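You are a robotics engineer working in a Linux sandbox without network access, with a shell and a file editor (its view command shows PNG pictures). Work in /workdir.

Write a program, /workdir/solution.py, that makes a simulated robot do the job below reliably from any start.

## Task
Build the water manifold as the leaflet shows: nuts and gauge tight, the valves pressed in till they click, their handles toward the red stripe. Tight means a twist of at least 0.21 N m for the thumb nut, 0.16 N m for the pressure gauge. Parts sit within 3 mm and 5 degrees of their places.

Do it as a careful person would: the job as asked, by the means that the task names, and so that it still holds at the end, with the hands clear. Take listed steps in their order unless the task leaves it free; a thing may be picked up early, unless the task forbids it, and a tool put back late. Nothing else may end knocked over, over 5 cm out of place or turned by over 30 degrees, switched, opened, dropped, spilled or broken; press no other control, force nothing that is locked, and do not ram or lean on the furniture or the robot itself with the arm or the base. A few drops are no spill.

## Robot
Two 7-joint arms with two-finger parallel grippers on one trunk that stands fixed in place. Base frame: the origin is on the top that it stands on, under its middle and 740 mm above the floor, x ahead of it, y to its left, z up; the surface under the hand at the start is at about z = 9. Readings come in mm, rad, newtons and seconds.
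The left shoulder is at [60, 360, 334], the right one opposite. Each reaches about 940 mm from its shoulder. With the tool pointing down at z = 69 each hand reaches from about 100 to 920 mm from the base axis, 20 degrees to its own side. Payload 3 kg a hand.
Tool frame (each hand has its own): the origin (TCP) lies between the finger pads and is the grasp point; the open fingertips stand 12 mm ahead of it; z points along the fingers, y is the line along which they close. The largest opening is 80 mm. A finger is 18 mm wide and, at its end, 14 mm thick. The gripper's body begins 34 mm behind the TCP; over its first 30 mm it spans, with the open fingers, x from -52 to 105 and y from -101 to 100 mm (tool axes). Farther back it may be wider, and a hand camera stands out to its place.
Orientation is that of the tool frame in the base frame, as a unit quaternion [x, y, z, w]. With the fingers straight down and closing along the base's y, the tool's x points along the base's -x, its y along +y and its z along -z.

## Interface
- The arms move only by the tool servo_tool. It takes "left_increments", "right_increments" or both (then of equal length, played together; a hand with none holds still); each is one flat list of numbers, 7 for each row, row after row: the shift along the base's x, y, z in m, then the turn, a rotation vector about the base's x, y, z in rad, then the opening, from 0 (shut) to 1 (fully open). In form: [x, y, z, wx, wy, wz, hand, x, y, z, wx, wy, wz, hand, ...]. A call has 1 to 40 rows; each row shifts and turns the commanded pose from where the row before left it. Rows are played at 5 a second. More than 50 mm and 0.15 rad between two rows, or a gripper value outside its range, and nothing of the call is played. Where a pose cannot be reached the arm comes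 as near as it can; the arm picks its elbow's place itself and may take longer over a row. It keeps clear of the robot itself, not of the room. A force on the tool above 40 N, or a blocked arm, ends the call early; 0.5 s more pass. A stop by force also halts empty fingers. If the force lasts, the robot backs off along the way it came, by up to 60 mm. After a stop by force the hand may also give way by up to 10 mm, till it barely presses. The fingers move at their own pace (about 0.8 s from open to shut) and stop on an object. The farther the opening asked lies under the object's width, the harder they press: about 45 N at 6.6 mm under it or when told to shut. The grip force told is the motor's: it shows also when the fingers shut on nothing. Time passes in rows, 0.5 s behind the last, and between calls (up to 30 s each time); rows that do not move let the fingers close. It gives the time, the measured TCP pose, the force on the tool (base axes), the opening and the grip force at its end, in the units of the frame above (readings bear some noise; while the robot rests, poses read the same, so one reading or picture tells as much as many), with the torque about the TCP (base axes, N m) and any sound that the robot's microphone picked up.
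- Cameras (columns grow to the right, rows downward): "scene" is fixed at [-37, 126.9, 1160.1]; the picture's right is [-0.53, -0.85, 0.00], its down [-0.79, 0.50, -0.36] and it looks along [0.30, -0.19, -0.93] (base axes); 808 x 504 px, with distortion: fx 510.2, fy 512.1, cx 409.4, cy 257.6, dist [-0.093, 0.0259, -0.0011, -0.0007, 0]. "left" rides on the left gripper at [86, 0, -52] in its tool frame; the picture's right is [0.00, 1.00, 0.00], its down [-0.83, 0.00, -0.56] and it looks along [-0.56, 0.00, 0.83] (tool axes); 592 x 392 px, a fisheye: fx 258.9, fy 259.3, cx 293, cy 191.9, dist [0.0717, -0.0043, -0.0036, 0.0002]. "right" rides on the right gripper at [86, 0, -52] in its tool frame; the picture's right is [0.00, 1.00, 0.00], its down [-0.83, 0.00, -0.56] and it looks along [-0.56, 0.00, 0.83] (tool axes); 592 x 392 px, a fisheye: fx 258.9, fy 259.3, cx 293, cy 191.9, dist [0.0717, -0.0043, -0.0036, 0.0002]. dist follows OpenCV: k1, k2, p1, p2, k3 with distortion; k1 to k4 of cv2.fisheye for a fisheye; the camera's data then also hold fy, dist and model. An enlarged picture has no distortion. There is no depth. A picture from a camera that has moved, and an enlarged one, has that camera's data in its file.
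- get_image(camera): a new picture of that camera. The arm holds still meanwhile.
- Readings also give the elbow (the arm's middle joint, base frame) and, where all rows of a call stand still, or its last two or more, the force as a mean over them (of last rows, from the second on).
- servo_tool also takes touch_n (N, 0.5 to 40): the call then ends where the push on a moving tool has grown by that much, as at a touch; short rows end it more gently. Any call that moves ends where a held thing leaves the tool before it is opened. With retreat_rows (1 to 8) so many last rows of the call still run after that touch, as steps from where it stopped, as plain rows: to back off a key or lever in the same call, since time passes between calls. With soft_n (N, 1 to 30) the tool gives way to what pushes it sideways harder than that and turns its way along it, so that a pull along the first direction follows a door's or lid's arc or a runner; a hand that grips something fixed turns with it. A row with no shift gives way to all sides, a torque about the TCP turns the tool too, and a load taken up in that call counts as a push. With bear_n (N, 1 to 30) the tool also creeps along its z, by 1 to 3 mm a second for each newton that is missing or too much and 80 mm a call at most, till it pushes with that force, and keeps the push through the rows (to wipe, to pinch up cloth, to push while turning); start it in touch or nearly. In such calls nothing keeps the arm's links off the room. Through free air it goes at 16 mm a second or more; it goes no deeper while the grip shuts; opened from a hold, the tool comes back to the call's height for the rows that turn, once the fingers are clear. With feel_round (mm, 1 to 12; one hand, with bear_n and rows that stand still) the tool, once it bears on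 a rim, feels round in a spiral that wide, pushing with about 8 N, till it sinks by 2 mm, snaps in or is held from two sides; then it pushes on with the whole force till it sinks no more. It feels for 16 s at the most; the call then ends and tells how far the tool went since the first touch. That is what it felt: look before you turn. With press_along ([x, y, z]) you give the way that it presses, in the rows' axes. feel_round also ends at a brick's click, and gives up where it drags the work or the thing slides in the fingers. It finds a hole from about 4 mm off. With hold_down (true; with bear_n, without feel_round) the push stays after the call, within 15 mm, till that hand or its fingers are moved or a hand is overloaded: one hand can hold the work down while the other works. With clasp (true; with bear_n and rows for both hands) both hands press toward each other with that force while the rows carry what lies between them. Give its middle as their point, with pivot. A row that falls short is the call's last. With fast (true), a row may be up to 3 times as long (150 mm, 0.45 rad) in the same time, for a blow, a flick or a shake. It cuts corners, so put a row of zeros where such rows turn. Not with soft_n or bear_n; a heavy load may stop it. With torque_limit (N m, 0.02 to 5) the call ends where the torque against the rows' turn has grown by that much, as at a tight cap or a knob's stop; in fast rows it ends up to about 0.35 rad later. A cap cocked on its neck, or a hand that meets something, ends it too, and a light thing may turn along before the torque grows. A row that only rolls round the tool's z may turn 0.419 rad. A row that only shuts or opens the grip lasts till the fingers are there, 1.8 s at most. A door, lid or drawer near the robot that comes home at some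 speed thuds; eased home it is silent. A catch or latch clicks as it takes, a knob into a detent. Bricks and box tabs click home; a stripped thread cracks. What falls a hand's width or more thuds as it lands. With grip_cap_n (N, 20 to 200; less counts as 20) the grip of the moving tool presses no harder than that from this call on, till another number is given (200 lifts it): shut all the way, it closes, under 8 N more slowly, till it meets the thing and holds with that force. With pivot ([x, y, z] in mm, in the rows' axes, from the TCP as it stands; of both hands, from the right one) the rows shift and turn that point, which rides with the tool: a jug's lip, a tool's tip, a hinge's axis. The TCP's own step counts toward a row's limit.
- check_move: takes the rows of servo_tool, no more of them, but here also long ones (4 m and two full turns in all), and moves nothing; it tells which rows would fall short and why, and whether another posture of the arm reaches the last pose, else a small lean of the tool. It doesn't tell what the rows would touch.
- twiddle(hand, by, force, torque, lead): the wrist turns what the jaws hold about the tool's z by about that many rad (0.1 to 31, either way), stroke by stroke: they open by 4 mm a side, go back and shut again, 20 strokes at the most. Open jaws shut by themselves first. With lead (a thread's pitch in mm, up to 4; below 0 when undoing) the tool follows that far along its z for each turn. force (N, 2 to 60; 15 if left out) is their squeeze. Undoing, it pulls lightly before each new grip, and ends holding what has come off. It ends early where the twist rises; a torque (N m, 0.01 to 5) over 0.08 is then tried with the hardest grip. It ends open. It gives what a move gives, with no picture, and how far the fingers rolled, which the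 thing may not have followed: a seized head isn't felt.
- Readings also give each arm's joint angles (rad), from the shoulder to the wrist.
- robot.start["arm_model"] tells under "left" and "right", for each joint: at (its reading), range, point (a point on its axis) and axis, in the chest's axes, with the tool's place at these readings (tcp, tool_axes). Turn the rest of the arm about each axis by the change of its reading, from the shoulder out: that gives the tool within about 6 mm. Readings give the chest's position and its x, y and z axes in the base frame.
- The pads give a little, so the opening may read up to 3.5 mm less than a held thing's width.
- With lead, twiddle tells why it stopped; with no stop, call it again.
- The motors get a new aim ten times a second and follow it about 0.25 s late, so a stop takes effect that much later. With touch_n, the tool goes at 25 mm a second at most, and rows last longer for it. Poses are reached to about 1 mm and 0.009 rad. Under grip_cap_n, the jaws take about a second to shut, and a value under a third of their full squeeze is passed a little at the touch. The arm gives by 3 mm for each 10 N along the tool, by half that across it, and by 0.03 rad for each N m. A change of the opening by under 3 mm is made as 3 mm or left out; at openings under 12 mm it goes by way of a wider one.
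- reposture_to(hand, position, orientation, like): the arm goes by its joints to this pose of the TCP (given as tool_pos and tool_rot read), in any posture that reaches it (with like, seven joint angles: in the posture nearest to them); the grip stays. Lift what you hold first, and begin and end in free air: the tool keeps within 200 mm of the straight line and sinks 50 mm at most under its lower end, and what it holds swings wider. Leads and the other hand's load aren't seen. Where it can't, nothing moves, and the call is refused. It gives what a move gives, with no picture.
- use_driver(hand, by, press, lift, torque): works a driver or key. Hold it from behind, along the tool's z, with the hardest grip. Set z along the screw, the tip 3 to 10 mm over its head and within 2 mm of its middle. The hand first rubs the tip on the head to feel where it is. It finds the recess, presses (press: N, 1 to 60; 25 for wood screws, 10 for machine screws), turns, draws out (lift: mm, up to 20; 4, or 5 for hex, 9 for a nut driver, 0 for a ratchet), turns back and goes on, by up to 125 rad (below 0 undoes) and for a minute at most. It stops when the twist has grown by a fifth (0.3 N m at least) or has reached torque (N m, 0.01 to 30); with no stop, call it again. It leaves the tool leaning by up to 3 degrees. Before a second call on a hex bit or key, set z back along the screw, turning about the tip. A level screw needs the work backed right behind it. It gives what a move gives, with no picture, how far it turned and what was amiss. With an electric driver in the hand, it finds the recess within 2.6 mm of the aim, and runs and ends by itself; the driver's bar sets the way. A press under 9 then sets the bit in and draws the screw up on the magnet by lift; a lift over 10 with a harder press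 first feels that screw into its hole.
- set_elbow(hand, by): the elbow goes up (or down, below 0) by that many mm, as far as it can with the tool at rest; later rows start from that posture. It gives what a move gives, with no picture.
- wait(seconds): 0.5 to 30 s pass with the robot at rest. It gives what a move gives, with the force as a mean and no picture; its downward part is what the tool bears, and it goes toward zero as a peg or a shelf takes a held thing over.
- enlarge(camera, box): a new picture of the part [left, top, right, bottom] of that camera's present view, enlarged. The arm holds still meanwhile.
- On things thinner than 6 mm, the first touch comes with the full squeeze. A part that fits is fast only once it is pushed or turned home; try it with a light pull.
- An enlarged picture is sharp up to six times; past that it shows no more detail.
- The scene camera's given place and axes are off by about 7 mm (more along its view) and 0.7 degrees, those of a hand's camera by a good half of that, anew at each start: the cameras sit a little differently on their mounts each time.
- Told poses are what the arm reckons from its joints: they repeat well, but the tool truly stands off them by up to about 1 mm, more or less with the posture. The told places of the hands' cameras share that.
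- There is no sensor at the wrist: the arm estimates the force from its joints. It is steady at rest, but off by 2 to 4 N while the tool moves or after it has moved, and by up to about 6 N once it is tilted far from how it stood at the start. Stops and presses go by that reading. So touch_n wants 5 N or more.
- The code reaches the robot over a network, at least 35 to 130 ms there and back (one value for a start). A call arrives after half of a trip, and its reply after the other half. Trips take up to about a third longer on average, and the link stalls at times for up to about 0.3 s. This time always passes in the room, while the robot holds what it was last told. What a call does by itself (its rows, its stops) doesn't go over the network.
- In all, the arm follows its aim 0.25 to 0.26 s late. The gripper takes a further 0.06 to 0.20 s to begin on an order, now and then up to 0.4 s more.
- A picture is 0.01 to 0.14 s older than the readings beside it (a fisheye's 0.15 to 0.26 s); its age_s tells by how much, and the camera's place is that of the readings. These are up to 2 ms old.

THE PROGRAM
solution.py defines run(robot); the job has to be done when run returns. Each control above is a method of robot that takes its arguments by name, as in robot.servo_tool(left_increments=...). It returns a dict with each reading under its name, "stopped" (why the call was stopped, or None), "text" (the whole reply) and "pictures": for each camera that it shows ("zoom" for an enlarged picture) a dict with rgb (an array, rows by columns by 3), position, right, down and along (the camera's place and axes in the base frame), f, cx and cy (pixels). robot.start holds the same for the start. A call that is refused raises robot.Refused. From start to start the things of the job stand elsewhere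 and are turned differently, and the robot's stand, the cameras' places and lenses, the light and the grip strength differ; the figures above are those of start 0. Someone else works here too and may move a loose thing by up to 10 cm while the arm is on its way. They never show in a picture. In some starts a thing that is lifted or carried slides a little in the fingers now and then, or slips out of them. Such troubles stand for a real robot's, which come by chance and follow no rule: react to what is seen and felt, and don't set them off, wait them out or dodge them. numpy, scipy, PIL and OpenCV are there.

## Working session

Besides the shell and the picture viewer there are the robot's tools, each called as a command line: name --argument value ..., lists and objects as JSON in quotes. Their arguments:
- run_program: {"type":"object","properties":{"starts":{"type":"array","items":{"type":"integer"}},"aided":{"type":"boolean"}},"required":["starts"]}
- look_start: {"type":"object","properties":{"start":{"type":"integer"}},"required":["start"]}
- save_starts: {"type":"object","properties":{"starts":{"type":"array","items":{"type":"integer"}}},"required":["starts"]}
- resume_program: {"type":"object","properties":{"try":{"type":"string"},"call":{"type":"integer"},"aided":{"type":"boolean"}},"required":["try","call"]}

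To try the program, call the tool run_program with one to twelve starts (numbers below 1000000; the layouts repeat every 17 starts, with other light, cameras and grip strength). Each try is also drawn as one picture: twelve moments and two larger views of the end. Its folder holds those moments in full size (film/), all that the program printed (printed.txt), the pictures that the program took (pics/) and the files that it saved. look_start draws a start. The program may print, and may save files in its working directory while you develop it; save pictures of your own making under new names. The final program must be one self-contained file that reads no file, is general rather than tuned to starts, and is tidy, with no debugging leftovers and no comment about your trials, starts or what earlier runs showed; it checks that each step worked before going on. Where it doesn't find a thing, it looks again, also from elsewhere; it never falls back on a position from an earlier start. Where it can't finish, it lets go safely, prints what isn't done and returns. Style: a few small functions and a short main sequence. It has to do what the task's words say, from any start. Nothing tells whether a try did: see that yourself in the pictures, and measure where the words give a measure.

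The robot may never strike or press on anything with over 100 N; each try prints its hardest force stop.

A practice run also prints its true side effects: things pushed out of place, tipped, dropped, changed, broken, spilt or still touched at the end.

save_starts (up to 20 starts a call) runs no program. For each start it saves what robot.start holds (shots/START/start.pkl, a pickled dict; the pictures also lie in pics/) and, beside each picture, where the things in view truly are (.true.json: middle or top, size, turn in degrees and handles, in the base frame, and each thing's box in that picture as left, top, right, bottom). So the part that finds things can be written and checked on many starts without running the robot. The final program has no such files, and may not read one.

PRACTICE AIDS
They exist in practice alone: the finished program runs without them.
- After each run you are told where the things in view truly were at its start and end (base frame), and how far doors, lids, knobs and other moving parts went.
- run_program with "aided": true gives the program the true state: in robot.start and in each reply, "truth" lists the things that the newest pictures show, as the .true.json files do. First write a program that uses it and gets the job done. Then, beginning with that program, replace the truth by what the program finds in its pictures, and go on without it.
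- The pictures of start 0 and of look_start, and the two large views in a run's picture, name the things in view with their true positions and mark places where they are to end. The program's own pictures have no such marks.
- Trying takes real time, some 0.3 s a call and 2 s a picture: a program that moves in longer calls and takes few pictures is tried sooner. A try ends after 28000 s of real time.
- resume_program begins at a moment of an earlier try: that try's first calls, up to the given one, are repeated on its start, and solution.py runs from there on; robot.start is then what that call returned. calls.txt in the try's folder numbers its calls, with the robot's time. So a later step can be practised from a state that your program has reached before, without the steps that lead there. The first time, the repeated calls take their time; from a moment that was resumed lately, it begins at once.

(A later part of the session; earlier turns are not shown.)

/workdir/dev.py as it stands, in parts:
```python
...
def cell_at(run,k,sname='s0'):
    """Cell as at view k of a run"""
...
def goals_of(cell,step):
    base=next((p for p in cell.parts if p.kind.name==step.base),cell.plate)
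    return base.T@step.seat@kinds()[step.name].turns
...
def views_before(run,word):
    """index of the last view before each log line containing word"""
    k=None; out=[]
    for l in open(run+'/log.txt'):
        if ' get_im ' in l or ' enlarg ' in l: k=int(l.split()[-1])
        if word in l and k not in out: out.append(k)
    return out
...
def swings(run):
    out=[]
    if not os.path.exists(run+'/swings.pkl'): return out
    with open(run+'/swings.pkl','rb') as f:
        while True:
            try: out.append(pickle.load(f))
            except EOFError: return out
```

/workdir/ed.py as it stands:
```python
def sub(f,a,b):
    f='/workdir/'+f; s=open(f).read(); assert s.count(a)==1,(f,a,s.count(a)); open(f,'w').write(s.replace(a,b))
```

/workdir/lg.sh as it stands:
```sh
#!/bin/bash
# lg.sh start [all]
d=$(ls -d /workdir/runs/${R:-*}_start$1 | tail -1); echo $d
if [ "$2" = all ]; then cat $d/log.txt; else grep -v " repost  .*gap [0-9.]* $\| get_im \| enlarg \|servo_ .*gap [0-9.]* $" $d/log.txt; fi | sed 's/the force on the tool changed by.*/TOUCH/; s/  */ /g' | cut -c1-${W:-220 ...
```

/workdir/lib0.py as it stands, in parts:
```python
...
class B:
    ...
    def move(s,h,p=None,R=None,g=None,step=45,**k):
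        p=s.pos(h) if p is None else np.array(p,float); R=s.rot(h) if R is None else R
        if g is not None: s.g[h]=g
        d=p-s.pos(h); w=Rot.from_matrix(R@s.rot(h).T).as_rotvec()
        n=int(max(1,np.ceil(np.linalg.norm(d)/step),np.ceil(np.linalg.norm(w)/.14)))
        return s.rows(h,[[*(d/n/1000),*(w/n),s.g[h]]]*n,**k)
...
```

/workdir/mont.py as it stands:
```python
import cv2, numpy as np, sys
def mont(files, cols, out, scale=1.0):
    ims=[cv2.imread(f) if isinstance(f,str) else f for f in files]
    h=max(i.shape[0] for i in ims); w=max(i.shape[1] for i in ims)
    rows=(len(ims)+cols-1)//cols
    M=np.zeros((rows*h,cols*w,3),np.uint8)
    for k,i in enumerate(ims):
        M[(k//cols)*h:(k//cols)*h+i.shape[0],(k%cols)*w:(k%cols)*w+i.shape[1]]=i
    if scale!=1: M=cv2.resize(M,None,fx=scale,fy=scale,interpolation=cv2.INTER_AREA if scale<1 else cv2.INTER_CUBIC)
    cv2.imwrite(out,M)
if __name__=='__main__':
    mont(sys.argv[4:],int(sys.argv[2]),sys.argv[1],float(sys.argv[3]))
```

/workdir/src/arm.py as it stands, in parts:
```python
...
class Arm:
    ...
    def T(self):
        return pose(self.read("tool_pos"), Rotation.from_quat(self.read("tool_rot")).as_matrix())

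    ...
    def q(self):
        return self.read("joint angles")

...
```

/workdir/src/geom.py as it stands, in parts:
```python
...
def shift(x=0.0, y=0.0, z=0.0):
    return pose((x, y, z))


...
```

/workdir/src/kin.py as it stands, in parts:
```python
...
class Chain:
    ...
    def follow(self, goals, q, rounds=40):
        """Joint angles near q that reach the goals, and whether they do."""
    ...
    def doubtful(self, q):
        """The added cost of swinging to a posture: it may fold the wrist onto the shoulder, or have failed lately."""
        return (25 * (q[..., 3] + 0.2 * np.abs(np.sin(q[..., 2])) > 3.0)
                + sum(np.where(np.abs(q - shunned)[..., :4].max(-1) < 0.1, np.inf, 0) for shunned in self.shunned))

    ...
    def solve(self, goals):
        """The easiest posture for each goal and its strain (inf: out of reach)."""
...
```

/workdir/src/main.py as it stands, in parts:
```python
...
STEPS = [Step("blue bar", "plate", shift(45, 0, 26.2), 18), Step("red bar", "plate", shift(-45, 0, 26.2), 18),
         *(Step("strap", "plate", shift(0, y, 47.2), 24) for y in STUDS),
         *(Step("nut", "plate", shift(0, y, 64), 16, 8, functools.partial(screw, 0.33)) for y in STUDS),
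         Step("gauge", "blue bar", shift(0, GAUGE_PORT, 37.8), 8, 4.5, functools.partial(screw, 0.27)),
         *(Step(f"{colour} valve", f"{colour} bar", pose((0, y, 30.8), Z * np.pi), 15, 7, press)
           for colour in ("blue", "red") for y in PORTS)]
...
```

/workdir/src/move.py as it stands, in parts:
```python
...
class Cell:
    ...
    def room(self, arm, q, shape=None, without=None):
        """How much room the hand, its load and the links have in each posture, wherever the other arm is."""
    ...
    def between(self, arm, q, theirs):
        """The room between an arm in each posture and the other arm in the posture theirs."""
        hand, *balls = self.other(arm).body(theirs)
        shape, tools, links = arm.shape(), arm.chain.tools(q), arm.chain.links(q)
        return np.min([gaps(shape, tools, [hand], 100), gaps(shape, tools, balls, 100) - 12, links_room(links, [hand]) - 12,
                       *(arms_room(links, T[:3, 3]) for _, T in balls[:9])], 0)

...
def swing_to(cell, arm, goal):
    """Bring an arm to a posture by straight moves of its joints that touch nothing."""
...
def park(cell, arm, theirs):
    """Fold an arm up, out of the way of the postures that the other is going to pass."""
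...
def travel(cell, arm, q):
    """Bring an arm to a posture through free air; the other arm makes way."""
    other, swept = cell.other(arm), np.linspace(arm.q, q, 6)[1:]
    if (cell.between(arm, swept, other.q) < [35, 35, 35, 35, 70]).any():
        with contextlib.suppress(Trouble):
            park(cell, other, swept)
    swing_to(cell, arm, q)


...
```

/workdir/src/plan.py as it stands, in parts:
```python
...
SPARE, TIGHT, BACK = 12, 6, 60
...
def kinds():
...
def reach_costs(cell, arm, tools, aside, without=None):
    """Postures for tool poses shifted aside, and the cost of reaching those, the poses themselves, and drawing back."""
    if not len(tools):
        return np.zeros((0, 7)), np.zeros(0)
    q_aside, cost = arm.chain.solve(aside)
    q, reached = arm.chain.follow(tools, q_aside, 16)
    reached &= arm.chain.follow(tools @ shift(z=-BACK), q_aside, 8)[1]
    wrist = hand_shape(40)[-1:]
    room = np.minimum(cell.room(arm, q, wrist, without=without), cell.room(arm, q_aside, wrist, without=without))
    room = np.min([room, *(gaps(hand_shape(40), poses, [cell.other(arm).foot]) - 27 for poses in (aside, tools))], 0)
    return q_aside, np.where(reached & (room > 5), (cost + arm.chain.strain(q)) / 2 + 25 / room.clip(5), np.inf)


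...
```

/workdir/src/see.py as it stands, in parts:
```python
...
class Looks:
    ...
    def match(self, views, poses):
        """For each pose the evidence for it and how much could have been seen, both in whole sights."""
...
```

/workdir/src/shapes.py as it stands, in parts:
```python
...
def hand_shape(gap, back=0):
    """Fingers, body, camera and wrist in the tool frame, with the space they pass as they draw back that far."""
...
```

```bash
cd /workdir && export OMP_NUM_THREADS=1 OPENBLAS_NUM_THREADS=1; cat > e_.py <<'E'
from ed import sub
sub('src/kin.py','''(25 * (q[..., 3] + 0.2 * np.abs(np.sin(q[..., 2])) > 3.0)''','''(25 * (q[..., 3] + np.maximum(0.2 * np.abs(np.sin(q[..., 2])), 0.17 * (q[..., 5] < 0)) > 3.0)''')
E
python3 e_.py; nohup python3 ksim.py 0 > /tmp/k0.txt 2>&1 &
sleep 5; cat src/geom.py src/view.py
```

```text
import collections
import contextlib
import dataclasses
import functools
import itertools
import math
import re

import cv2
import numpy as np
from numpy.linalg import inv, norm
from scipy import ndimage
from scipy.optimize import least_squares
from scipy.spatial import ConvexHull
from scipy.spatial.transform import Rotation

# ---------------------------------------------------------------- poses (4x4, mm)

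X, Y, Z = np.eye(3)


def pose(p=(0, 0, 0), turn=(0, 0, 0)):
    """Pose from a position and a rotation vector or matrix."""
    T = np.eye(4)
    turn = np.asarray(turn, float)
    T[:3, :3] = turn if turn.ndim == 2 else cv2.Rodrigues(turn.copy())[0]
    T[:3, 3] = p
    return T


def shift(x=0.0, y=0.0, z=0.0):
    return pose((x, y, z))


def spin(axis, angle):
    return pose(turn=np.asarray(axis) * angle)


def shifts(points):
    return np.eye(4) + np.pad(np.asarray(points, float)[:, :, None], ((0, 0), (0, 1), (3, 0)))


def apply(T, points):
    return np.asarray(points, float) @ T[:3, :3].T + T[:3, 3]


def rotvec(T):
    return Rotation.from_matrix(T[:3, :3]).as_rotvec()


def unit(v):
    return v / np.maximum(norm(v, axis=-1, keepdims=True), 1e-9)


def heading(v):
    return math.atan2(v[1], v[0])


def apart(A, B):
    """Distance (mm) and angle (rad) between two poses."""
    return norm(A[:3, 3] - B[:3, 3]), norm(rotvec(inv(A) @ B))


# ---------------------------------------------------------------- shapes


class Solid:
    """A convex piece of a thing, of one colour."""

    def __init__(self, colour, points):
        self.colour, self.hull = colour, ConvexHull(points)
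        self.points = self.hull.points[self.hull.vertices]
        self.planes = np.unique(self.hull.equations.round(4), axis=0)
        self.centre = self.points.mean(0)
        self.radius = norm(self.points - self.centre, axis=1).max()

    def height(self, points):
        """How far the points stand over each face."""
        return points @ self.planes[:, :3].T + self.planes[:, 3]

    def entry(self, eye, rays):
        """How far along each ray the solid begins (inf: missed)."""
        speed = rays @ self.planes[:, :3].T
        t = -self.height(eye) / np.where(np.abs(speed) < 1e-9, 1e-9, speed)
        near, far = np.where(speed < 0, t, 0).max(1), np.where(speed >= 0, t, np.inf).min(1)
        return np.where(near < far, near, np.inf)

    def outline(self, eye, step):
        """Points on the outline as seen from eye, and the outward directions there."""
        front = self.hull.equations @ [*eye, 1] > 0
        face, corner = np.nonzero(front[:, None] & ~front[self.hull.neighbors])
        a, b = (self.hull.points[self.hull.simplices[face, (corner + k) % 3]] for k in (1, 2))
        out = np.cross(b - a, unit((a + b) / 2 - eye))
        lengths = norm(out, axis=1) + 1e-9
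        ends = np.cumsum(lengths)
        s = np.arange(step / 2, lengths.sum(), step)
        i = np.searchsorted(ends, s)
        points = b[i] + (a - b)[i] * ((ends[i] - s) / lengths[i])[:, None]
        return points, unit(out[i]) * np.sign(((points - self.centre) * out[i]).sum(1, keepdims=True))


def box(colour, x, y, z, bevel=0.0):
    corners = np.array(list(itertools.product(x, y, z)), float)
    inward = np.sign(corners.mean(0) - corners) * bevel
    return Solid(colour, np.vstack([corners + inward * (1 - axis) for axis in np.eye(3)]))


def mirrored(points, sides=(1,)):
    """A plain solid from its corners on the +y side."""
    return Solid(None, [(sx * x, sy * y, z) for x, y, z in points for sx in sides for sy in (1, -1)])


def rod(colour, width, span, at=(0, 0), along=2, bevel=0.0, sides=28):
    angles = np.arange(sides) * 2 * np.pi / sides
    rings = [(width / 2, span[0] + bevel), (width / 2, span[1] - bevel),
             (width / 2 - bevel, span[0]), (width / 2 - bevel, span[1])]
    points = [(at[0] + r * np.cos(a), at[1] + r * np.sin(a), h) for r, h in rings for a in angles]
    return Solid(colour, np.roll(points, along + 1, axis=1))


# ---------------------------------------------------------------- pictures

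TONES = {"red": (162, 52, 47), "blue": (57, 92, 137), "brass": (182, 142, 57), "pale": (207, 200, 192),
         "dark": (67, 65, 64), "brown": (132, 102, 72), "bore": (32, 32, 34), "print": (200, 195, 188),
         "cream": (207, 200, 192), "grey": (142, 142, 138), "wood": (202, 177, 132), "steel": (150, 130, 100)}


class View:
    """One picture with the pose of its camera."""

    def __init__(self, picture, mount=np.eye(4)):
        axes = np.array([picture["right"], picture["down"], picture["along"]]).T
        self.told = pose(picture["position"], Rotation.from_matrix(axes).as_matrix())
        self.T = self.told @ mount
        self.rgb = picture["rgb"]
        self.soft = cv2.GaussianBlur(self.rgb.astype(np.float32), (0, 0), 0.8) + 12
        self.f = np.array([picture["f"], picture.get("fy", picture["f"])])
        self.centre = np.array([picture["cx"], picture["cy"]])
        self.dist = picture["dist"] if picture.get("model") == "fisheye" else None

    def bend(self, angle):
        """Image radius, in focal lengths, of a ray this far off the axis."""
        if self.dist is None:
            return np.tan(np.minimum(angle, 1.5))
        return angle * np.polyval([*self.dist[::-1], 1], np.minimum(angle, 1.5) ** 2)

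    def project(self, points, camera=None):
        p = apply(inv(self.T if camera is None else camera), points)
        r = np.hypot(p[..., 0], p[..., 1]) + 1e-9
        return self.centre + self.f * p[..., :2] * (self.bend(np.arctan2(r, p[..., 2])) / r)[..., None]

    def rays(self, pixels):
        q = (np.asarray(pixels, float) - self.centre) / self.f
        angles = np.linspace(0, 1.5, 1500)
        angle = np.interp(norm(q, axis=-1), self.bend(angles), angles)[..., None]
        return np.concatenate([unit(q) * np.sin(angle), np.cos(angle)], -1) @ self.T[:3, :3].T

    def on_level(self, pixels, z):
        rays = self.rays(pixels)
        return self.T[:3, 3] + rays * ((z - self.T[2, 3]) / rays[..., 2:])

    def inside(self, pixels, margin=2):
        return ((pixels > margin) & (pixels < np.array(self.rgb.shape[1::-1]) - margin - 1)).all(-1)

    def sample(self, image, pixels):
        return cv2.remap(image, pixels.astype(np.float32), None, cv2.INTER_LINEAR, borderMode=cv2.BORDER_REPLICATE)


def first_hit(things, eye, rays):
    """The depth and the solid that each ray meets first; eye is one point, or one for each ray."""
    depth, met = np.full(len(rays), np.inf), np.full(len(rays), None)
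    for solids, T in things:
        origins, ways = np.broadcast_arrays(apply(inv(T), eye), rays @ T[:3, :3])
        for solid in solids:
            towards = solid.centre - origins
            i = np.flatnonzero((towards ** 2).sum(1) - (towards * ways).sum(1) ** 2 < solid.radius ** 2)
            if len(i):
                entry = solid.entry(origins[i], ways[i])
                nearer = entry < depth[i]
                depth[i[nearer]], met[i[nearer]] = entry[nearer], solid
    return depth, met


def visible_outline(view, shape, T, others, step):
    """Outline points that nothing hides, their outward directions, and how the colour changes there (nan: unknown)."""
    eye, things = view.T[:3, 3], [(shape, T), *others]
    rims = [(solid, *solid.outline(apply(inv(T), eye), step)) for solid in shape if solid.colour != "steel"]
    points, out = (np.vstack([rim[k] for rim in rims]) for k in (1, 2))
    owner, depth = np.concatenate([[rim[0]] * len(rim[1]) for rim in rims]), norm(apply(T, points) - eye, axis=1)
    (near, on), (next_to, beside) = (first_hit(things, eye, unit(apply(T, points + side * out) - eye)) for side in (-0.2, 1))
    own, shown, other = (np.array([solid and solid.colour or "" for solid in solids]) for solids in (owner, on, beside))
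    keep = (view.inside(view.project(apply(T, points)), 4) & ((on == owner) | (near > depth - 1) & (shown == own))
            & (next_to > depth + np.where(other == "", 25, -8)) & (own != other))
    change = np.subtract(*(np.log([TONES.get(c, (np.nan,) * 3) for c in colours[keep]]).reshape(-1, 3) for colours in (own, other)))
    return points[keep], out[keep], unit(change - 0.7 * change.mean(1, keepdims=True))


def find_edges(view, shape, T, others, reach, step):
    """For each outline point the nearby place in the picture where its colour ends."""
    points, out, change = visible_outline(view, shape, T, others, step)
    if not len(points):
        return points, np.zeros((0, 2)), np.zeros((0, 2)), np.zeros(0)
    pixels = view.project(apply(T, points))
    per_mm = view.project(apply(T, points + out)) - pixels
    scale = norm(per_mm, axis=1)
    n = int(np.clip(reach * np.median(scale), 3, 40)) + 3
    offsets = np.arange(-n, n + 1)
    lines = view.sample(view.soft, pixels[:, None] + offsets[None, :, None] * unit(per_mm)[:, None])
    slopes = np.gradient(np.log(lines), axis=1)
    fall = np.where(np.isnan(change[:, :1]), norm(slopes - 0.7 * slopes.mean(2, keepdims=True), axis=2),
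                    -np.einsum("ijk,ik->ij", slopes, change))
    best = (fall * (1 - 0.5 * (offsets / n) ** 2))[:, 3:-3].argmax(1) + 3
    rows, about = np.arange(len(best))[:, None], best[:, None] + np.arange(-3, 4)
    steps = np.abs(np.diff(lines[rows, about], axis=1)).sum(2) ** 2 + 1e-6
    place = offsets[best] + steps @ np.arange(-2.5, 3) / steps.sum(1)
    a, b, c = fall[rows, about[:, 2:5]].T
    weight = np.clip((b - 0.006) / 0.02, 0, 1) * (b >= np.maximum(a, c))
    return points, pixels + place[:, None] * unit(per_mm), per_mm / scale[:, None] ** 2, weight


def misfit(view, edges, T, camera=None):
    """How far (mm) each outline point lies from the edge that was found for it."""
    points, pixels, normal, _ = edges
    return ((view.project(apply(T, points), camera) - pixels) * normal).sum(1)
```

```bash
cd /workdir && cat src/see.py; head -40 src/shapes.py | sed -n 1,4p; cat build.sh
```

```text
# ---------------------------------------------------------------- recognising things

COLOURS = ["red", "blue", "brass", "pale", "cream", "dark", "brown", "bore", "print"]
SHOWS_AS = {"grey": "pale", "steel": "pale", "chrome": "pale"}
SIGHTS = np.array([(math.cos(2.4 * k) * math.sqrt(1 - z * z), math.sin(2.4 * k) * math.sqrt(1 - z * z), z)
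                   for k, z in enumerate(np.linspace(1, -1, 160))])


def covered(view, things):
    """For each colour the pixels where the things show it, or show something that is no part of the job."""
    height, width = view.rgb.shape[:2]
    pixels = np.stack(np.meshgrid(np.arange(1, width + 2, 3), np.arange(1, height + 2, 3)), -1)
    met = first_hit(things, view.T[:3, 3], view.rays(pixels).reshape(-1, 3))[1]
    masks = np.zeros((len(met), len(COLOURS)), np.uint8)
    for solid in set(met) - {None}:
        colour = SHOWS_AS.get(solid.colour, solid.colour)
        masks[met == solid] = [colour in (None, "print", c) or (c == "print" and colour != "wood") for c in COLOURS]
    masks = ndimage.maximum_filter(masks.reshape(*pixels.shape[:2], -1), (3, 3, 1))
    return masks.repeat(3, 0).repeat(3, 1)[:height, :width] > 0


def colour_maps(view):
    """For each colour how much each pixel speaks for it (1) or against it (-1)."""
    red, green, blue = np.moveaxis(np.log(view.soft), 2, 0)
    tones = np.dstack([(red + green + blue) / 3, red - green, green - blue])
    lit = tones[tones[..., 0] > np.median(tones[..., 0]) - 0.3]
    wood = np.median(lit[lit[:, 2] > np.percentile(lit[:, 2], 97) - 0.13], 0)
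    light, redness, yellowness = np.moveaxis(tones - wood, 2, 0)
    is_red, is_blue = (redness - 0.3) / 0.15, (-redness - yellowness - 0.55) / 0.15
    plain = np.minimum((-yellowness - 0.085) / 0.04, np.minimum(-is_red, -is_blue))
    maps = dict(red=is_red, blue=is_blue, brass=(yellowness - 0.2) / 0.1, bore=(-light - 0.6) / 0.2,
                pale=np.minimum(plain, (light + 0.5) / 0.1), dark=np.minimum(plain + 0.5, (-light - 0.25) / 0.1),
                brown=np.minimum((redness - light / 3 - 0.1) / 0.05, -plain), print=np.max([plain, is_red, is_blue], 0))
    maps["cream"] = maps["pale"].clip(0, 1) - np.maximum(is_red, is_blue).clip(0, 1)
    in_circle = view.rays(np.stack(np.meshgrid(*map(np.arange, light.shape[::-1])), -1)) @ view.T[:3, 2] > 0.45
    return np.dstack([maps[c] for c in COLOURS]).clip(-1, 1) * in_circle[..., None]


class Looks:
    """How a shape looks from all sides: points on it with their colours, and a rim of points beside it."""

    def __init__(self, shape, step):
        corners = np.vstack([solid.points for solid in shape])
        self.shape, self.centre = shape, (corners.min(0) + corners.max(0)) / 2
        self.radius = norm(corners - self.centre, axis=1).max()
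        main = max(shape, key=lambda solid: solid.hull.volume)
        self.colour, self.heart = SHOWS_AS.get(main.colour, main.colour), main.centre
        self.corners, self.step = corners[ConvexHull(corners).vertices], step

    @functools.cache
    def seen_from(self, k):
        across = unit(np.cross(SIGHTS[k], (0.31, 0.73, 0.61)))
        steps = np.arange(-self.radius - self.step, self.radius + 2 * self.step, self.step)
        grid = self.centre + steps[:, None, None] * across + steps[:, None] * np.cross(SIGHTS[k], across)
        start = grid.reshape(-1, 3) + 2 * self.radius * SIGHTS[k]
        depth, met = first_hit([(self.shape, np.eye(4))], start, np.tile(-SIGHTS[k], (len(start), 1)))
        on = np.isfinite(depth)
        depth = ndimage.minimum_filter(depth.reshape(grid.shape[:2]), 3).ravel().clip(np.where(on, depth, 0))
        rim = np.isfinite(depth) & ~on
        points = np.vstack([start[i] - depth[i, None] * SIGHTS[k] for i in (on, rim)])
        colours = [solid.colour for solid in met[on]] + [self.colour] * rim.sum()
        weights = [0.2 if solid.colour in ("steel", "chrome") else 1 for solid in met[on]] + [-0.7] * rim.sum()
        return points, np.array([COLOURS.index(SHOWS_AS.get(c, c)) for c in colours]), np.array(weights)

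    def match(self, views, poses):
        """For each pose the evidence for it and how much could have been seen, both in whole sights."""
        evidence, seen = np.zeros((2, len(poses)))
        usual = np.abs(self.seen_from(0)[2]).sum()
        for view in views:
            eyes = np.einsum("ni,nij->nj", view.T[:3, 3] - poses[:, :3, 3], poses[:, :3, :3]) - self.centre
            sights, middles = (eyes @ SIGHTS.T).argmax(1), poses[:, :3, :3] @ self.centre + poses[:, :3, 3]
            worth = np.clip((330 + self.radius ** 2 / 200 - norm((middles - view.T[:3, 3])[:, :2], axis=1)) / 120, 0, 1)
            for k in np.unique(sights[worth > 0]):
                (points, colours, weights), i = self.seen_from(int(k)), (sights == k) & (worth > 0)
                pixels = view.project(points @ poses[i, :3, :3].swapaxes(1, 2) + poses[i, None, :3, 3])
                column, row = np.moveaxis(np.rint(pixels).astype(int), 2, 0)
                inside = view.inside(pixels, 0)
                values = view.maps[row * inside, column * inside, colours] * inside
                evidence[i] += values @ weights * worth[i] / usual
                seen[i] += (values != 0) @ np.abs(weights) * worth[i] / usual
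        return evidence, seen

    def share(self, views, T):
        """The evidence for a pose as a share of what could be seen."""
        evidence, seen = self.match(views, T[None])
        return evidence[0] / max(seen[0], 0.5)

    def distinct(self, views, poses, count):
        """The best matching poses that differ from one another."""
        poses, kept = poses[np.argsort(-self.match(views, poses)[0])], []
        marks = np.array([[*solid.centre, 1] for solid in self.shape] + [[*self.corners[0], 1]] * (len(self.shape) == 1)) @ poses.swapaxes(1, 2)
        while len(poses) and len(kept) < count:
            kept.append(poses[0])
            differs = norm(marks - marks[0], axis=2).max(1) > 8
            poses, marks = poses[differs], marks[differs]
        return np.array(kept)

    def moved(self, poses, steps):
        """The poses after shifts (mm) and turns (in 1/50 rad) about the shape's middle."""
        result = np.array(poses)
        result[..., :3, :3] = Rotation.from_rotvec(steps[..., 3:] / 50).as_matrix() @ poses[..., :3, :3]
        result[..., :3, 3] += (poses - result)[..., :3, :3] @ self.centre + steps[..., :3]
        return result

    def climb(self, views, poses, slack):
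        """Improve the match of each pose by small random steps along a few of its own axes."""
        rng, count = np.random.default_rng(0), len(poses)
        spread = np.repeat([8 + self.radius / 6, min(20, 800 / self.radius)], 3)
        for reach in np.geomspace(1, 0.1, 12):
            steps = rng.normal(size=(count, 24, 6)) * spread * reach * (rng.random((count, 24, 6)) < 0.35)
            steps = (steps.reshape(count, 48, 3) @ poses[:, :3, :3].swapaxes(1, 2)).reshape(-1, 6) @ slack.T
            steps[::24] = 0
            trials = self.moved(np.repeat(poses, 24, 0), steps)
            poses = trials[24 * np.arange(count) + self.match(views, trials)[0].reshape(count, 24).argmax(1)]
        return poses

    def fit(self, views, T, others, slack, reaches=(4, 2, 1.2)):
        """The pose near T whose outline fits the edges in the pictures, and the share of the outline that does."""
        def misfits(x):
            return np.concatenate([misfit(view, found, self.moved(T, slack @ x)) for view, found in zip(views, edges)])

        x = np.zeros(6)
        for reach in reaches:
            edges = [find_edges(view, self.shape, self.moved(T, slack @ x), others + view.robot, reach, min(self.step / 3, 3))
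                     for view in views]
            weights = np.concatenate([found[3] for found in edges])
            if len(weights) < 12:
                return T, 0.0
            x = robust_fit(misfits, x, weights, reach)
        return self.moved(T, slack @ x), float(np.mean(weights * (np.abs(misfits(x)) < reaches[-1] / 2)))


def robust_fit(misfits, x, weights, reach):
    """The small x that makes the weighted misfits least, heeding little those that are far off."""
    for _ in range(3):
        heed = np.sqrt(weights / (1 + (misfits(x) * 3 / reach) ** 2))
        x = least_squares(lambda x: np.concatenate([misfits(x) * heed, 0.1 * x]), x, method="lm", max_nfev=8 * len(x)).x
    return x


def slack_along(T, shares):
    """How freely (0 to 1) a pose may shift along and turn about the axes of T."""
    return np.kron(np.eye(2), T[:3, :3]) * shares


FREE, LEVEL = np.eye(6), np.diag([1, 1, .004, .002, .002, 1])


def gaps(shape, poses, things, far=60.0):
    """The room (mm, at most far) between a shape at each of its poses and the things."""
#!/bin/bash
# usage: build.sh [extra dev files]
cd /workdir
for f in geom shapes view see kin arm move find plan work main; do [ -f src/$f.py ] && cat src/$f.py; done > solution.py
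for f in $([ $# -gt 0 ] && echo devlog.py) "$@"; do cat $f >> solution.py; done
python3 -c "import ast;ast.parse(open('/workdir/solution.py').read())"
```

```bash
cd /workdir && for s in 51 55 57 59 60 62 63 64 65 66 67; do echo -n "$s: "; grep -B30 "TROUBLE.*did not sit" runs/027_start$s/log.txt | grep "# sits\|FLIPPED" | cut -c9-95 | tr -s ' ' | tr '\n' '|'; echo; done | cut -c1-600; python3 - <<'E'
import re,glob,numpy as np,collections
D=collections.defaultdict(list)
for f in glob.glob('/workdir/runs/02[67]_start*/log.txt'):
    for l in open(f):
        m=re.match(r'\s*# END (.*?) \[(.*)\] (\S+) (\S+)',l)
        if m:
            p=np.array(m[2].split(),float)
            if abs(p[0])<60 and abs(p[1])<150: D[m[1],round(p[1]/45) if 'manifold' not in m[1] else 0].append([*p,float(m[3]),float(m[4]) if m[4]!='None' else 0])
np.set_printoptions(precision=1,suppress=True,linewidth=200)
for k,v in sorted(D.items()):
    v=np.array(v); med=np.median(v,0); print(k,len(v),med,'lo',v.min(0)-med,'hi',v.max(0)-med)
E
```

```text
51:  blue valve [ 1.56 -1.1 0.65] [ -0.61 -0. -179.13] q 0.75 ERR [ 0.3 -0.5 0.2] t|
55:  blue valve [-1.1 0.08 0.69] [ 1.31 0.07 -179.84] q 0.78 ERR [-0.3 -0.1 0.5] t|
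57:  red valve [-0.04 2.16 2.16] [-0.85 0.35 0.83] q 0.74 ERR [0.4 1.4 1.2] tilt 1/4|
59: 
60:  blue valve [ 0.39 -0.18 0.3 ] [ 0.75 -0.69 -179.52] q 0.69 ERR [ 0.5 0.3 -0.4] t|
62:  gauge [ 0.92 0.23 -2.87] [-0.1 -0.23 0.31] q 0.51 ERR [ 0.7 0.8 -3. ] tilt 1/0|
63:  red valve [0.11 2.81 1.61] [-0.26 -0.21 -3.22] q 0.73 ERR [-0.2 1.3 0.3] tilt 0/3| red valve [ 0.58 -0.27 0.05] [ 0.61 0.1 179.68] q 0.77 ERR [-0.3 -0.3 -0.3] tilt |
64:  blue valve [-0.24 -0.75 -0.31] [-0.22 -0.42 4.52] q 0.69 ERR [ 0.1 0.4 -0.8] tilt 1/| blue valve [ 0.21 -0.84 -0.03] [ -0.23 0.09 -179.96] q 0.89 ERR [ 0.4 -0.5 -0.5] t| blue valve [-0.47 -0.23 -0.03] [ 0.21 0.29 -94.29] q 0.75 ERR [ 0.3 -0.2 -0.4] tilt|
65: 
66:  blue valve [ 0.88 -1.25 0.46] [ -0.18 -0.86 -179.2 ] q 0.75 ERR [ 0.4 -0.3 0.5] t|
67: 
('clamp strap', -3) 23 [  -0.2 -135.2   55.1  -90.     0. ] lo [-0.7 -1.1 -0.2  0.   0. ] hi [  1.8   1.6   0.9 180.    0. ]
('clamp strap', 3) 23 [  0.  134.4  55.   90.    0. ] lo [  -1.2   -1.    -0.4 -180.     0. ] hi [1.5 1.7 0.8 1.  0. ]
('cold outlet valve', 0) 23 [ 39.9 -20.1  91.  -90.    1. ] lo [-1.6 -1.4 -1.1 -2.  -1. ] hi [ 12.    2.3   0.5 180.    0. ]
('cold outlet valve', 1) 23 [ 39.7  35.9  90.9 -90.    0. ] lo [-1.5 -1.1 -1.1 -1.   0. ] hi [0.9 2.3 0.6 1.  1. ]
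('cold outlet valve', 2) 23 [ 39.7  91.8  90.2 -90.    0. ] lo [-1.7 -1.3 -0.5 -1.   0. ] hi [0.9 2.4 1.2 1.  1. ]
('cold water manifold', 0) 24 [ 45.3  12.6  49.1 -90.    0. ] lo [-1.4 -1.1 -0.4  0.   0. ] hi [1.3 2.6 0.8 0.  1. ]
('hot outlet valve', 0) 21 [-50.8 -20.1  91.1 -90.    1. ] lo [-1.2 -1.  -0.3 -1.  -1. ] hi [1.4 1.9 0.4 1.  2. ]
('hot outlet valve', 1) 23 [-50.9  35.8  91.1 -90.    1. ] lo [-1.8 -0.9 -0.4 -1.  -1. ] hi [1.5 1.2 0.9 1.  1. ]
('hot outlet valve', 2) 23 [-51.   91.9  91.  -90.    1. ] lo [-1.3 -1.  -0.3  0.  -1. ] hi [1.1 1.6 0.8 1.  0. ]
('hot water manifold', 0) 24 [-45.   12.8  49.1 -90.    0. ] lo [ -1.6 -21.9  -0.4 -14.    0. ] hi [37.1  1.2 25.   0.  32. ]
('pressure gauge', -2) 23 [ 45.2 -83.3  85.1  13.    0. ] lo [  -1.    -1.2   -0.2 -190.     0. ] hi [  1.6   2.5   0.9 156.    0. ]
('thumb nut', -3) 23 [   0.1 -135.    73.1 -123.     0. ] lo [ -0.8  -0.7  -0.2 -45.    0. ] hi [  2.2   1.1   0.9 252.    0. ]
('thumb nut', 3) 23 [ -0.2 135.   73.  -53.    0. ] lo [  -1.2   -0.7   -0.4 -111.     0. ] hi [  1.1   1.1   0.8 215.    0. ]
```

```bash
cd /workdir && R=027 W=210 ./lg.sh 57 all | grep -B16 -A24 "# sits red valve \[-0.04" | grep -v "get_im\|enlarg\|# search"; grep "END hot outlet" runs/027_start{57,63}/log.txt
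```

```text
 # aim [-0.18 0.14 0.05] q 0.58
548 1308s/1562 R servo_ {'touch_n': 8} d=[-0.41 -0.26 -7.66] [289.3 204.1 121.1] F [-0.8 1. -0.5] gap 35.6 
549 1310s/1566 R servo_ {'touch_n': 6} d=[ -0.41 0.14 -13.36] [289.2 204.1 113.4] F [-0.9 1.5 -2.4] gap 35.6 stopped in row 7 (right hand): TOUCH
 # left [ 0.31 -0.14 9.66]
550 1319s/1584 R servo_ {'bear_n': 8, 'feel_round': 3, 'press_along': [0, 0, -1]} d=[0. 0. 0.] [290.1 206.1 108.7] F [-2. -1.2 -0.7] gap 35.6 the right tool went since the first touch: [1.1, 1.9, -2.9] | stoppe
 # left after feeling [1.21 1.86 4.96]
551 1323s/1593 R servo_ {'touch_n': 30} d=[ -1.21 -1.86 -19.96] [289. 206.3 105. ] F [-1.1 -2.1 -0.1] gap 35.6 heard: snap | stopped in row 18 (right hand): TOUCH
 # left [0.11 2.06 1.26]
552 1324s/1595 R servo_ d=[0. 0. 0.] [289.7 205.6 104.9] F [-0.7 -1.1 -0.8] gap 42.7 
553 1326s/1596 R servo_ d=[-0.12 16.06 57.81] [289.4 221.3 163.4] F [-0.7 0.5 -2.3] gap 42.7 
556 1331s/1600 R repost [ 602.3 -265.3 374.6] F [-1.5 -1.2 -0.3] gap 42.7 
557 1333s/1601 R repost [ 592.8 -540.9 436.4] F [-2. 0.1 -0.5] gap 42.7 
558 1335s/1603 L repost [511.8 381.2 309.3] F [-0.6 0.5 3. ] gap 26.5 
559 1338s/1604 L repost [305.3 165.8 209.8] F [-0.6 2.1 1.9] gap 26.5 
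 # sits red valve [-0.04 2.16 2.16] [-0.85 0.35 0.83] q 0.74 ERR [0.4 1.4 1.2] tilt 1/4
562 1345s/1613 R servo_ d=[0. 0. 0.] [ 592.8 -541. 436.4] F [-2.1 -0.6 0.1] gap 34.6 
563 1348s/1615 L repost [616.6 445.4 436.7] F [-1.1 -0.1 1.6] gap 26.5 
564 1351s/1617 R repost [605.3 -94.1 295.5] F [-1.2 -0.6 -1. ] gap 34.6 
565 1353s/1618 R repost [296.7 203.1 162.3] F [-1.6 0.8 0.6] gap 34.6 
 # again red valve right 35 [ 0. 0. 44.] [ 0. 0. -1.] 0
566 1356s/1620 R servo_ {'touch_n': 8} d=[ -1.67 -0.05 -39.61] [293. 203.4 122.8] F [-1.3 -0.5 0.2] gap 34.6 
567 1358s/1621 R servo_ {'touch_n': 8} d=[ 2.01 -0.46 -20.11] [295.1 203.1 102.5] F [-1.2 -0.3 0.3] gap 34.6 
568 1359s/1623 R servo_ d=[0. 0. 0.] [295.2 203.1 102.6] F [-1. -0.6 0.5] gap 23.5 
569 1360s/1624 R servo_ d=[0. 0. 0.] [295.2 203.1 102.6] F [-1.2 -0.5 0.1] gap 30.5 
570 1362s/1625 R servo_ d=[ 0. 0.36 60. ] [295. 203.9 162.9] F [ 0.3 -1.1 -0.8] gap 30.5 
 # TROUBLE the red valve did not sit in its place
573 1366s/1628 R repost [ 435.2 -224.2 398.1] F [-1.5 -0.5 0.8] gap 30.5 
574 1368s/1630 L repost [322. 179.3 210.1] F [-1. 0.6 2.6] gap 26.5 
 # sits red valve [ 0.42 -0.13 0.98] [-0.46 -0.08 -0.75] q 0.76 ERR [0.6 0.1 0. ] tilt 1/1
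SAVED s11 call 576
577 1371s/1633 L repost [434.8 224.2 398.3] F [-1. 0.2 2.4] gap 26.5 
578 1373s/1634 R repost [ 609.3 -211.1 160.5] F [-0.7 0.5 -1. ] gap 30.5 
581 1377s/1637 R repost [ 559.8 -242.3 158.9] F [-1.3 0.1 -0.8] gap 30.5 
584 1382s/1645 R servo_ d=[0. 0. 0.] [ 559.9 -242.3 158.7] F [-1.4 -0.2 -0.9] gap 27.5 
runs/027_start57/log.txt:  # END hot outlet valve [-50.1 -19.5  91.1] -90.0 0
runs/027_start57/log.txt:  # END hot outlet valve [-51.1  36.5  91.1] -90.0 0
runs/027_start57/log.txt:  # END hot outlet valve [-51.1  93.5  91.2] -90.0 1
runs/027_start63/log.txt:  # END hot outlet valve [-50.4  92.6  90.9] -90.0 0
runs/027_start63/log.txt:  # END hot outlet valve [-50.8 -19.4  91. ] -90.0 0
runs/027_start63/log.txt:  # END hot outlet valve [-50.6  36.6  92. ] -90.0 0
```

```bash
sleep 560; cat /tmp/k0.txt | cut -c1-250
```

```text
0 0 129s swings 189 noway 8 ref 0 short 0 ['5:nut h2 ', '7:blue valve h2 ', '12:red valve h2 ']
1 0 176s swings 166 noway 8 ref 0 short 0 ["FAIL 4 nut [' tight spot', ' tight spot', ' tight spot', ' tight spot', ' tight spot']"]
2 0 79s swings 165 noway 3 ref 0 short 0 ["6:gauge h0 [' room there', ' room there', ' room there']", '10:red valve h2 ']
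3 0 86s swings 155 noway 4 ref 0 short 1 ['7:blue valve h2 ']
4 0 70s swings 152 noway 3 ref 0 short 0 []
5 0 59s swings 174 noway 0 ref 0 short 1 ['8:blue valve h2 ', "12:red valve h1 ['n its place']"]
6 0 69s swings 160 noway 2 ref 0 short 0 ['12:red valve h2 ']
7 0 93s swings 167 noway 10 ref 0 short 0 ['12:red valve h2 ']
8 0 106s swings 263 noway 5 ref 0 short 1 ['5:nut h2 ', '6:gauge h1 ', "10:red valve h1 ['y was found', 'y was found']", '11:red valve h2 ', "12:red valve h2 ['y was found', ' tight spot']"]
10 0 43s swings 165 noway 0 ref 0 short 0 []
9 0 95s swings 170 noway 2 ref 0 short 0 ['2:strap h1 ', "FAIL 4 nut [' tight spot', ' tight spot', ' tight spot', ' tight spot', ' tight spot']", '9:blue valve h2 ']
11 0 93s swings 177 noway 0 ref 0 short 0 ["FAIL 4 nut [' tight spot', ' tight spot', ' tight spot', ' tight spot', ' tight spot']"]
12 0 100s swings 169 noway 0 ref 0 short 0 ["FAIL 4 nut [' tight spot', ' tight spot', ' tight spot', ' tight spot', ' tight spot']", '6:gauge h1 ', "10:red valve h1 ['n its place']"]
14 0 54s swings 166 noway 0 ref 0 short 0 ['5:nut h2 ', '6:gauge h1 ']
13 0 89s swings 180 noway 5 ref 0 short 0 ["8:blue valve h1 ['n its place']", '10:red valve h2 ', "12:red valve h2 [' tight spot']"]
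```

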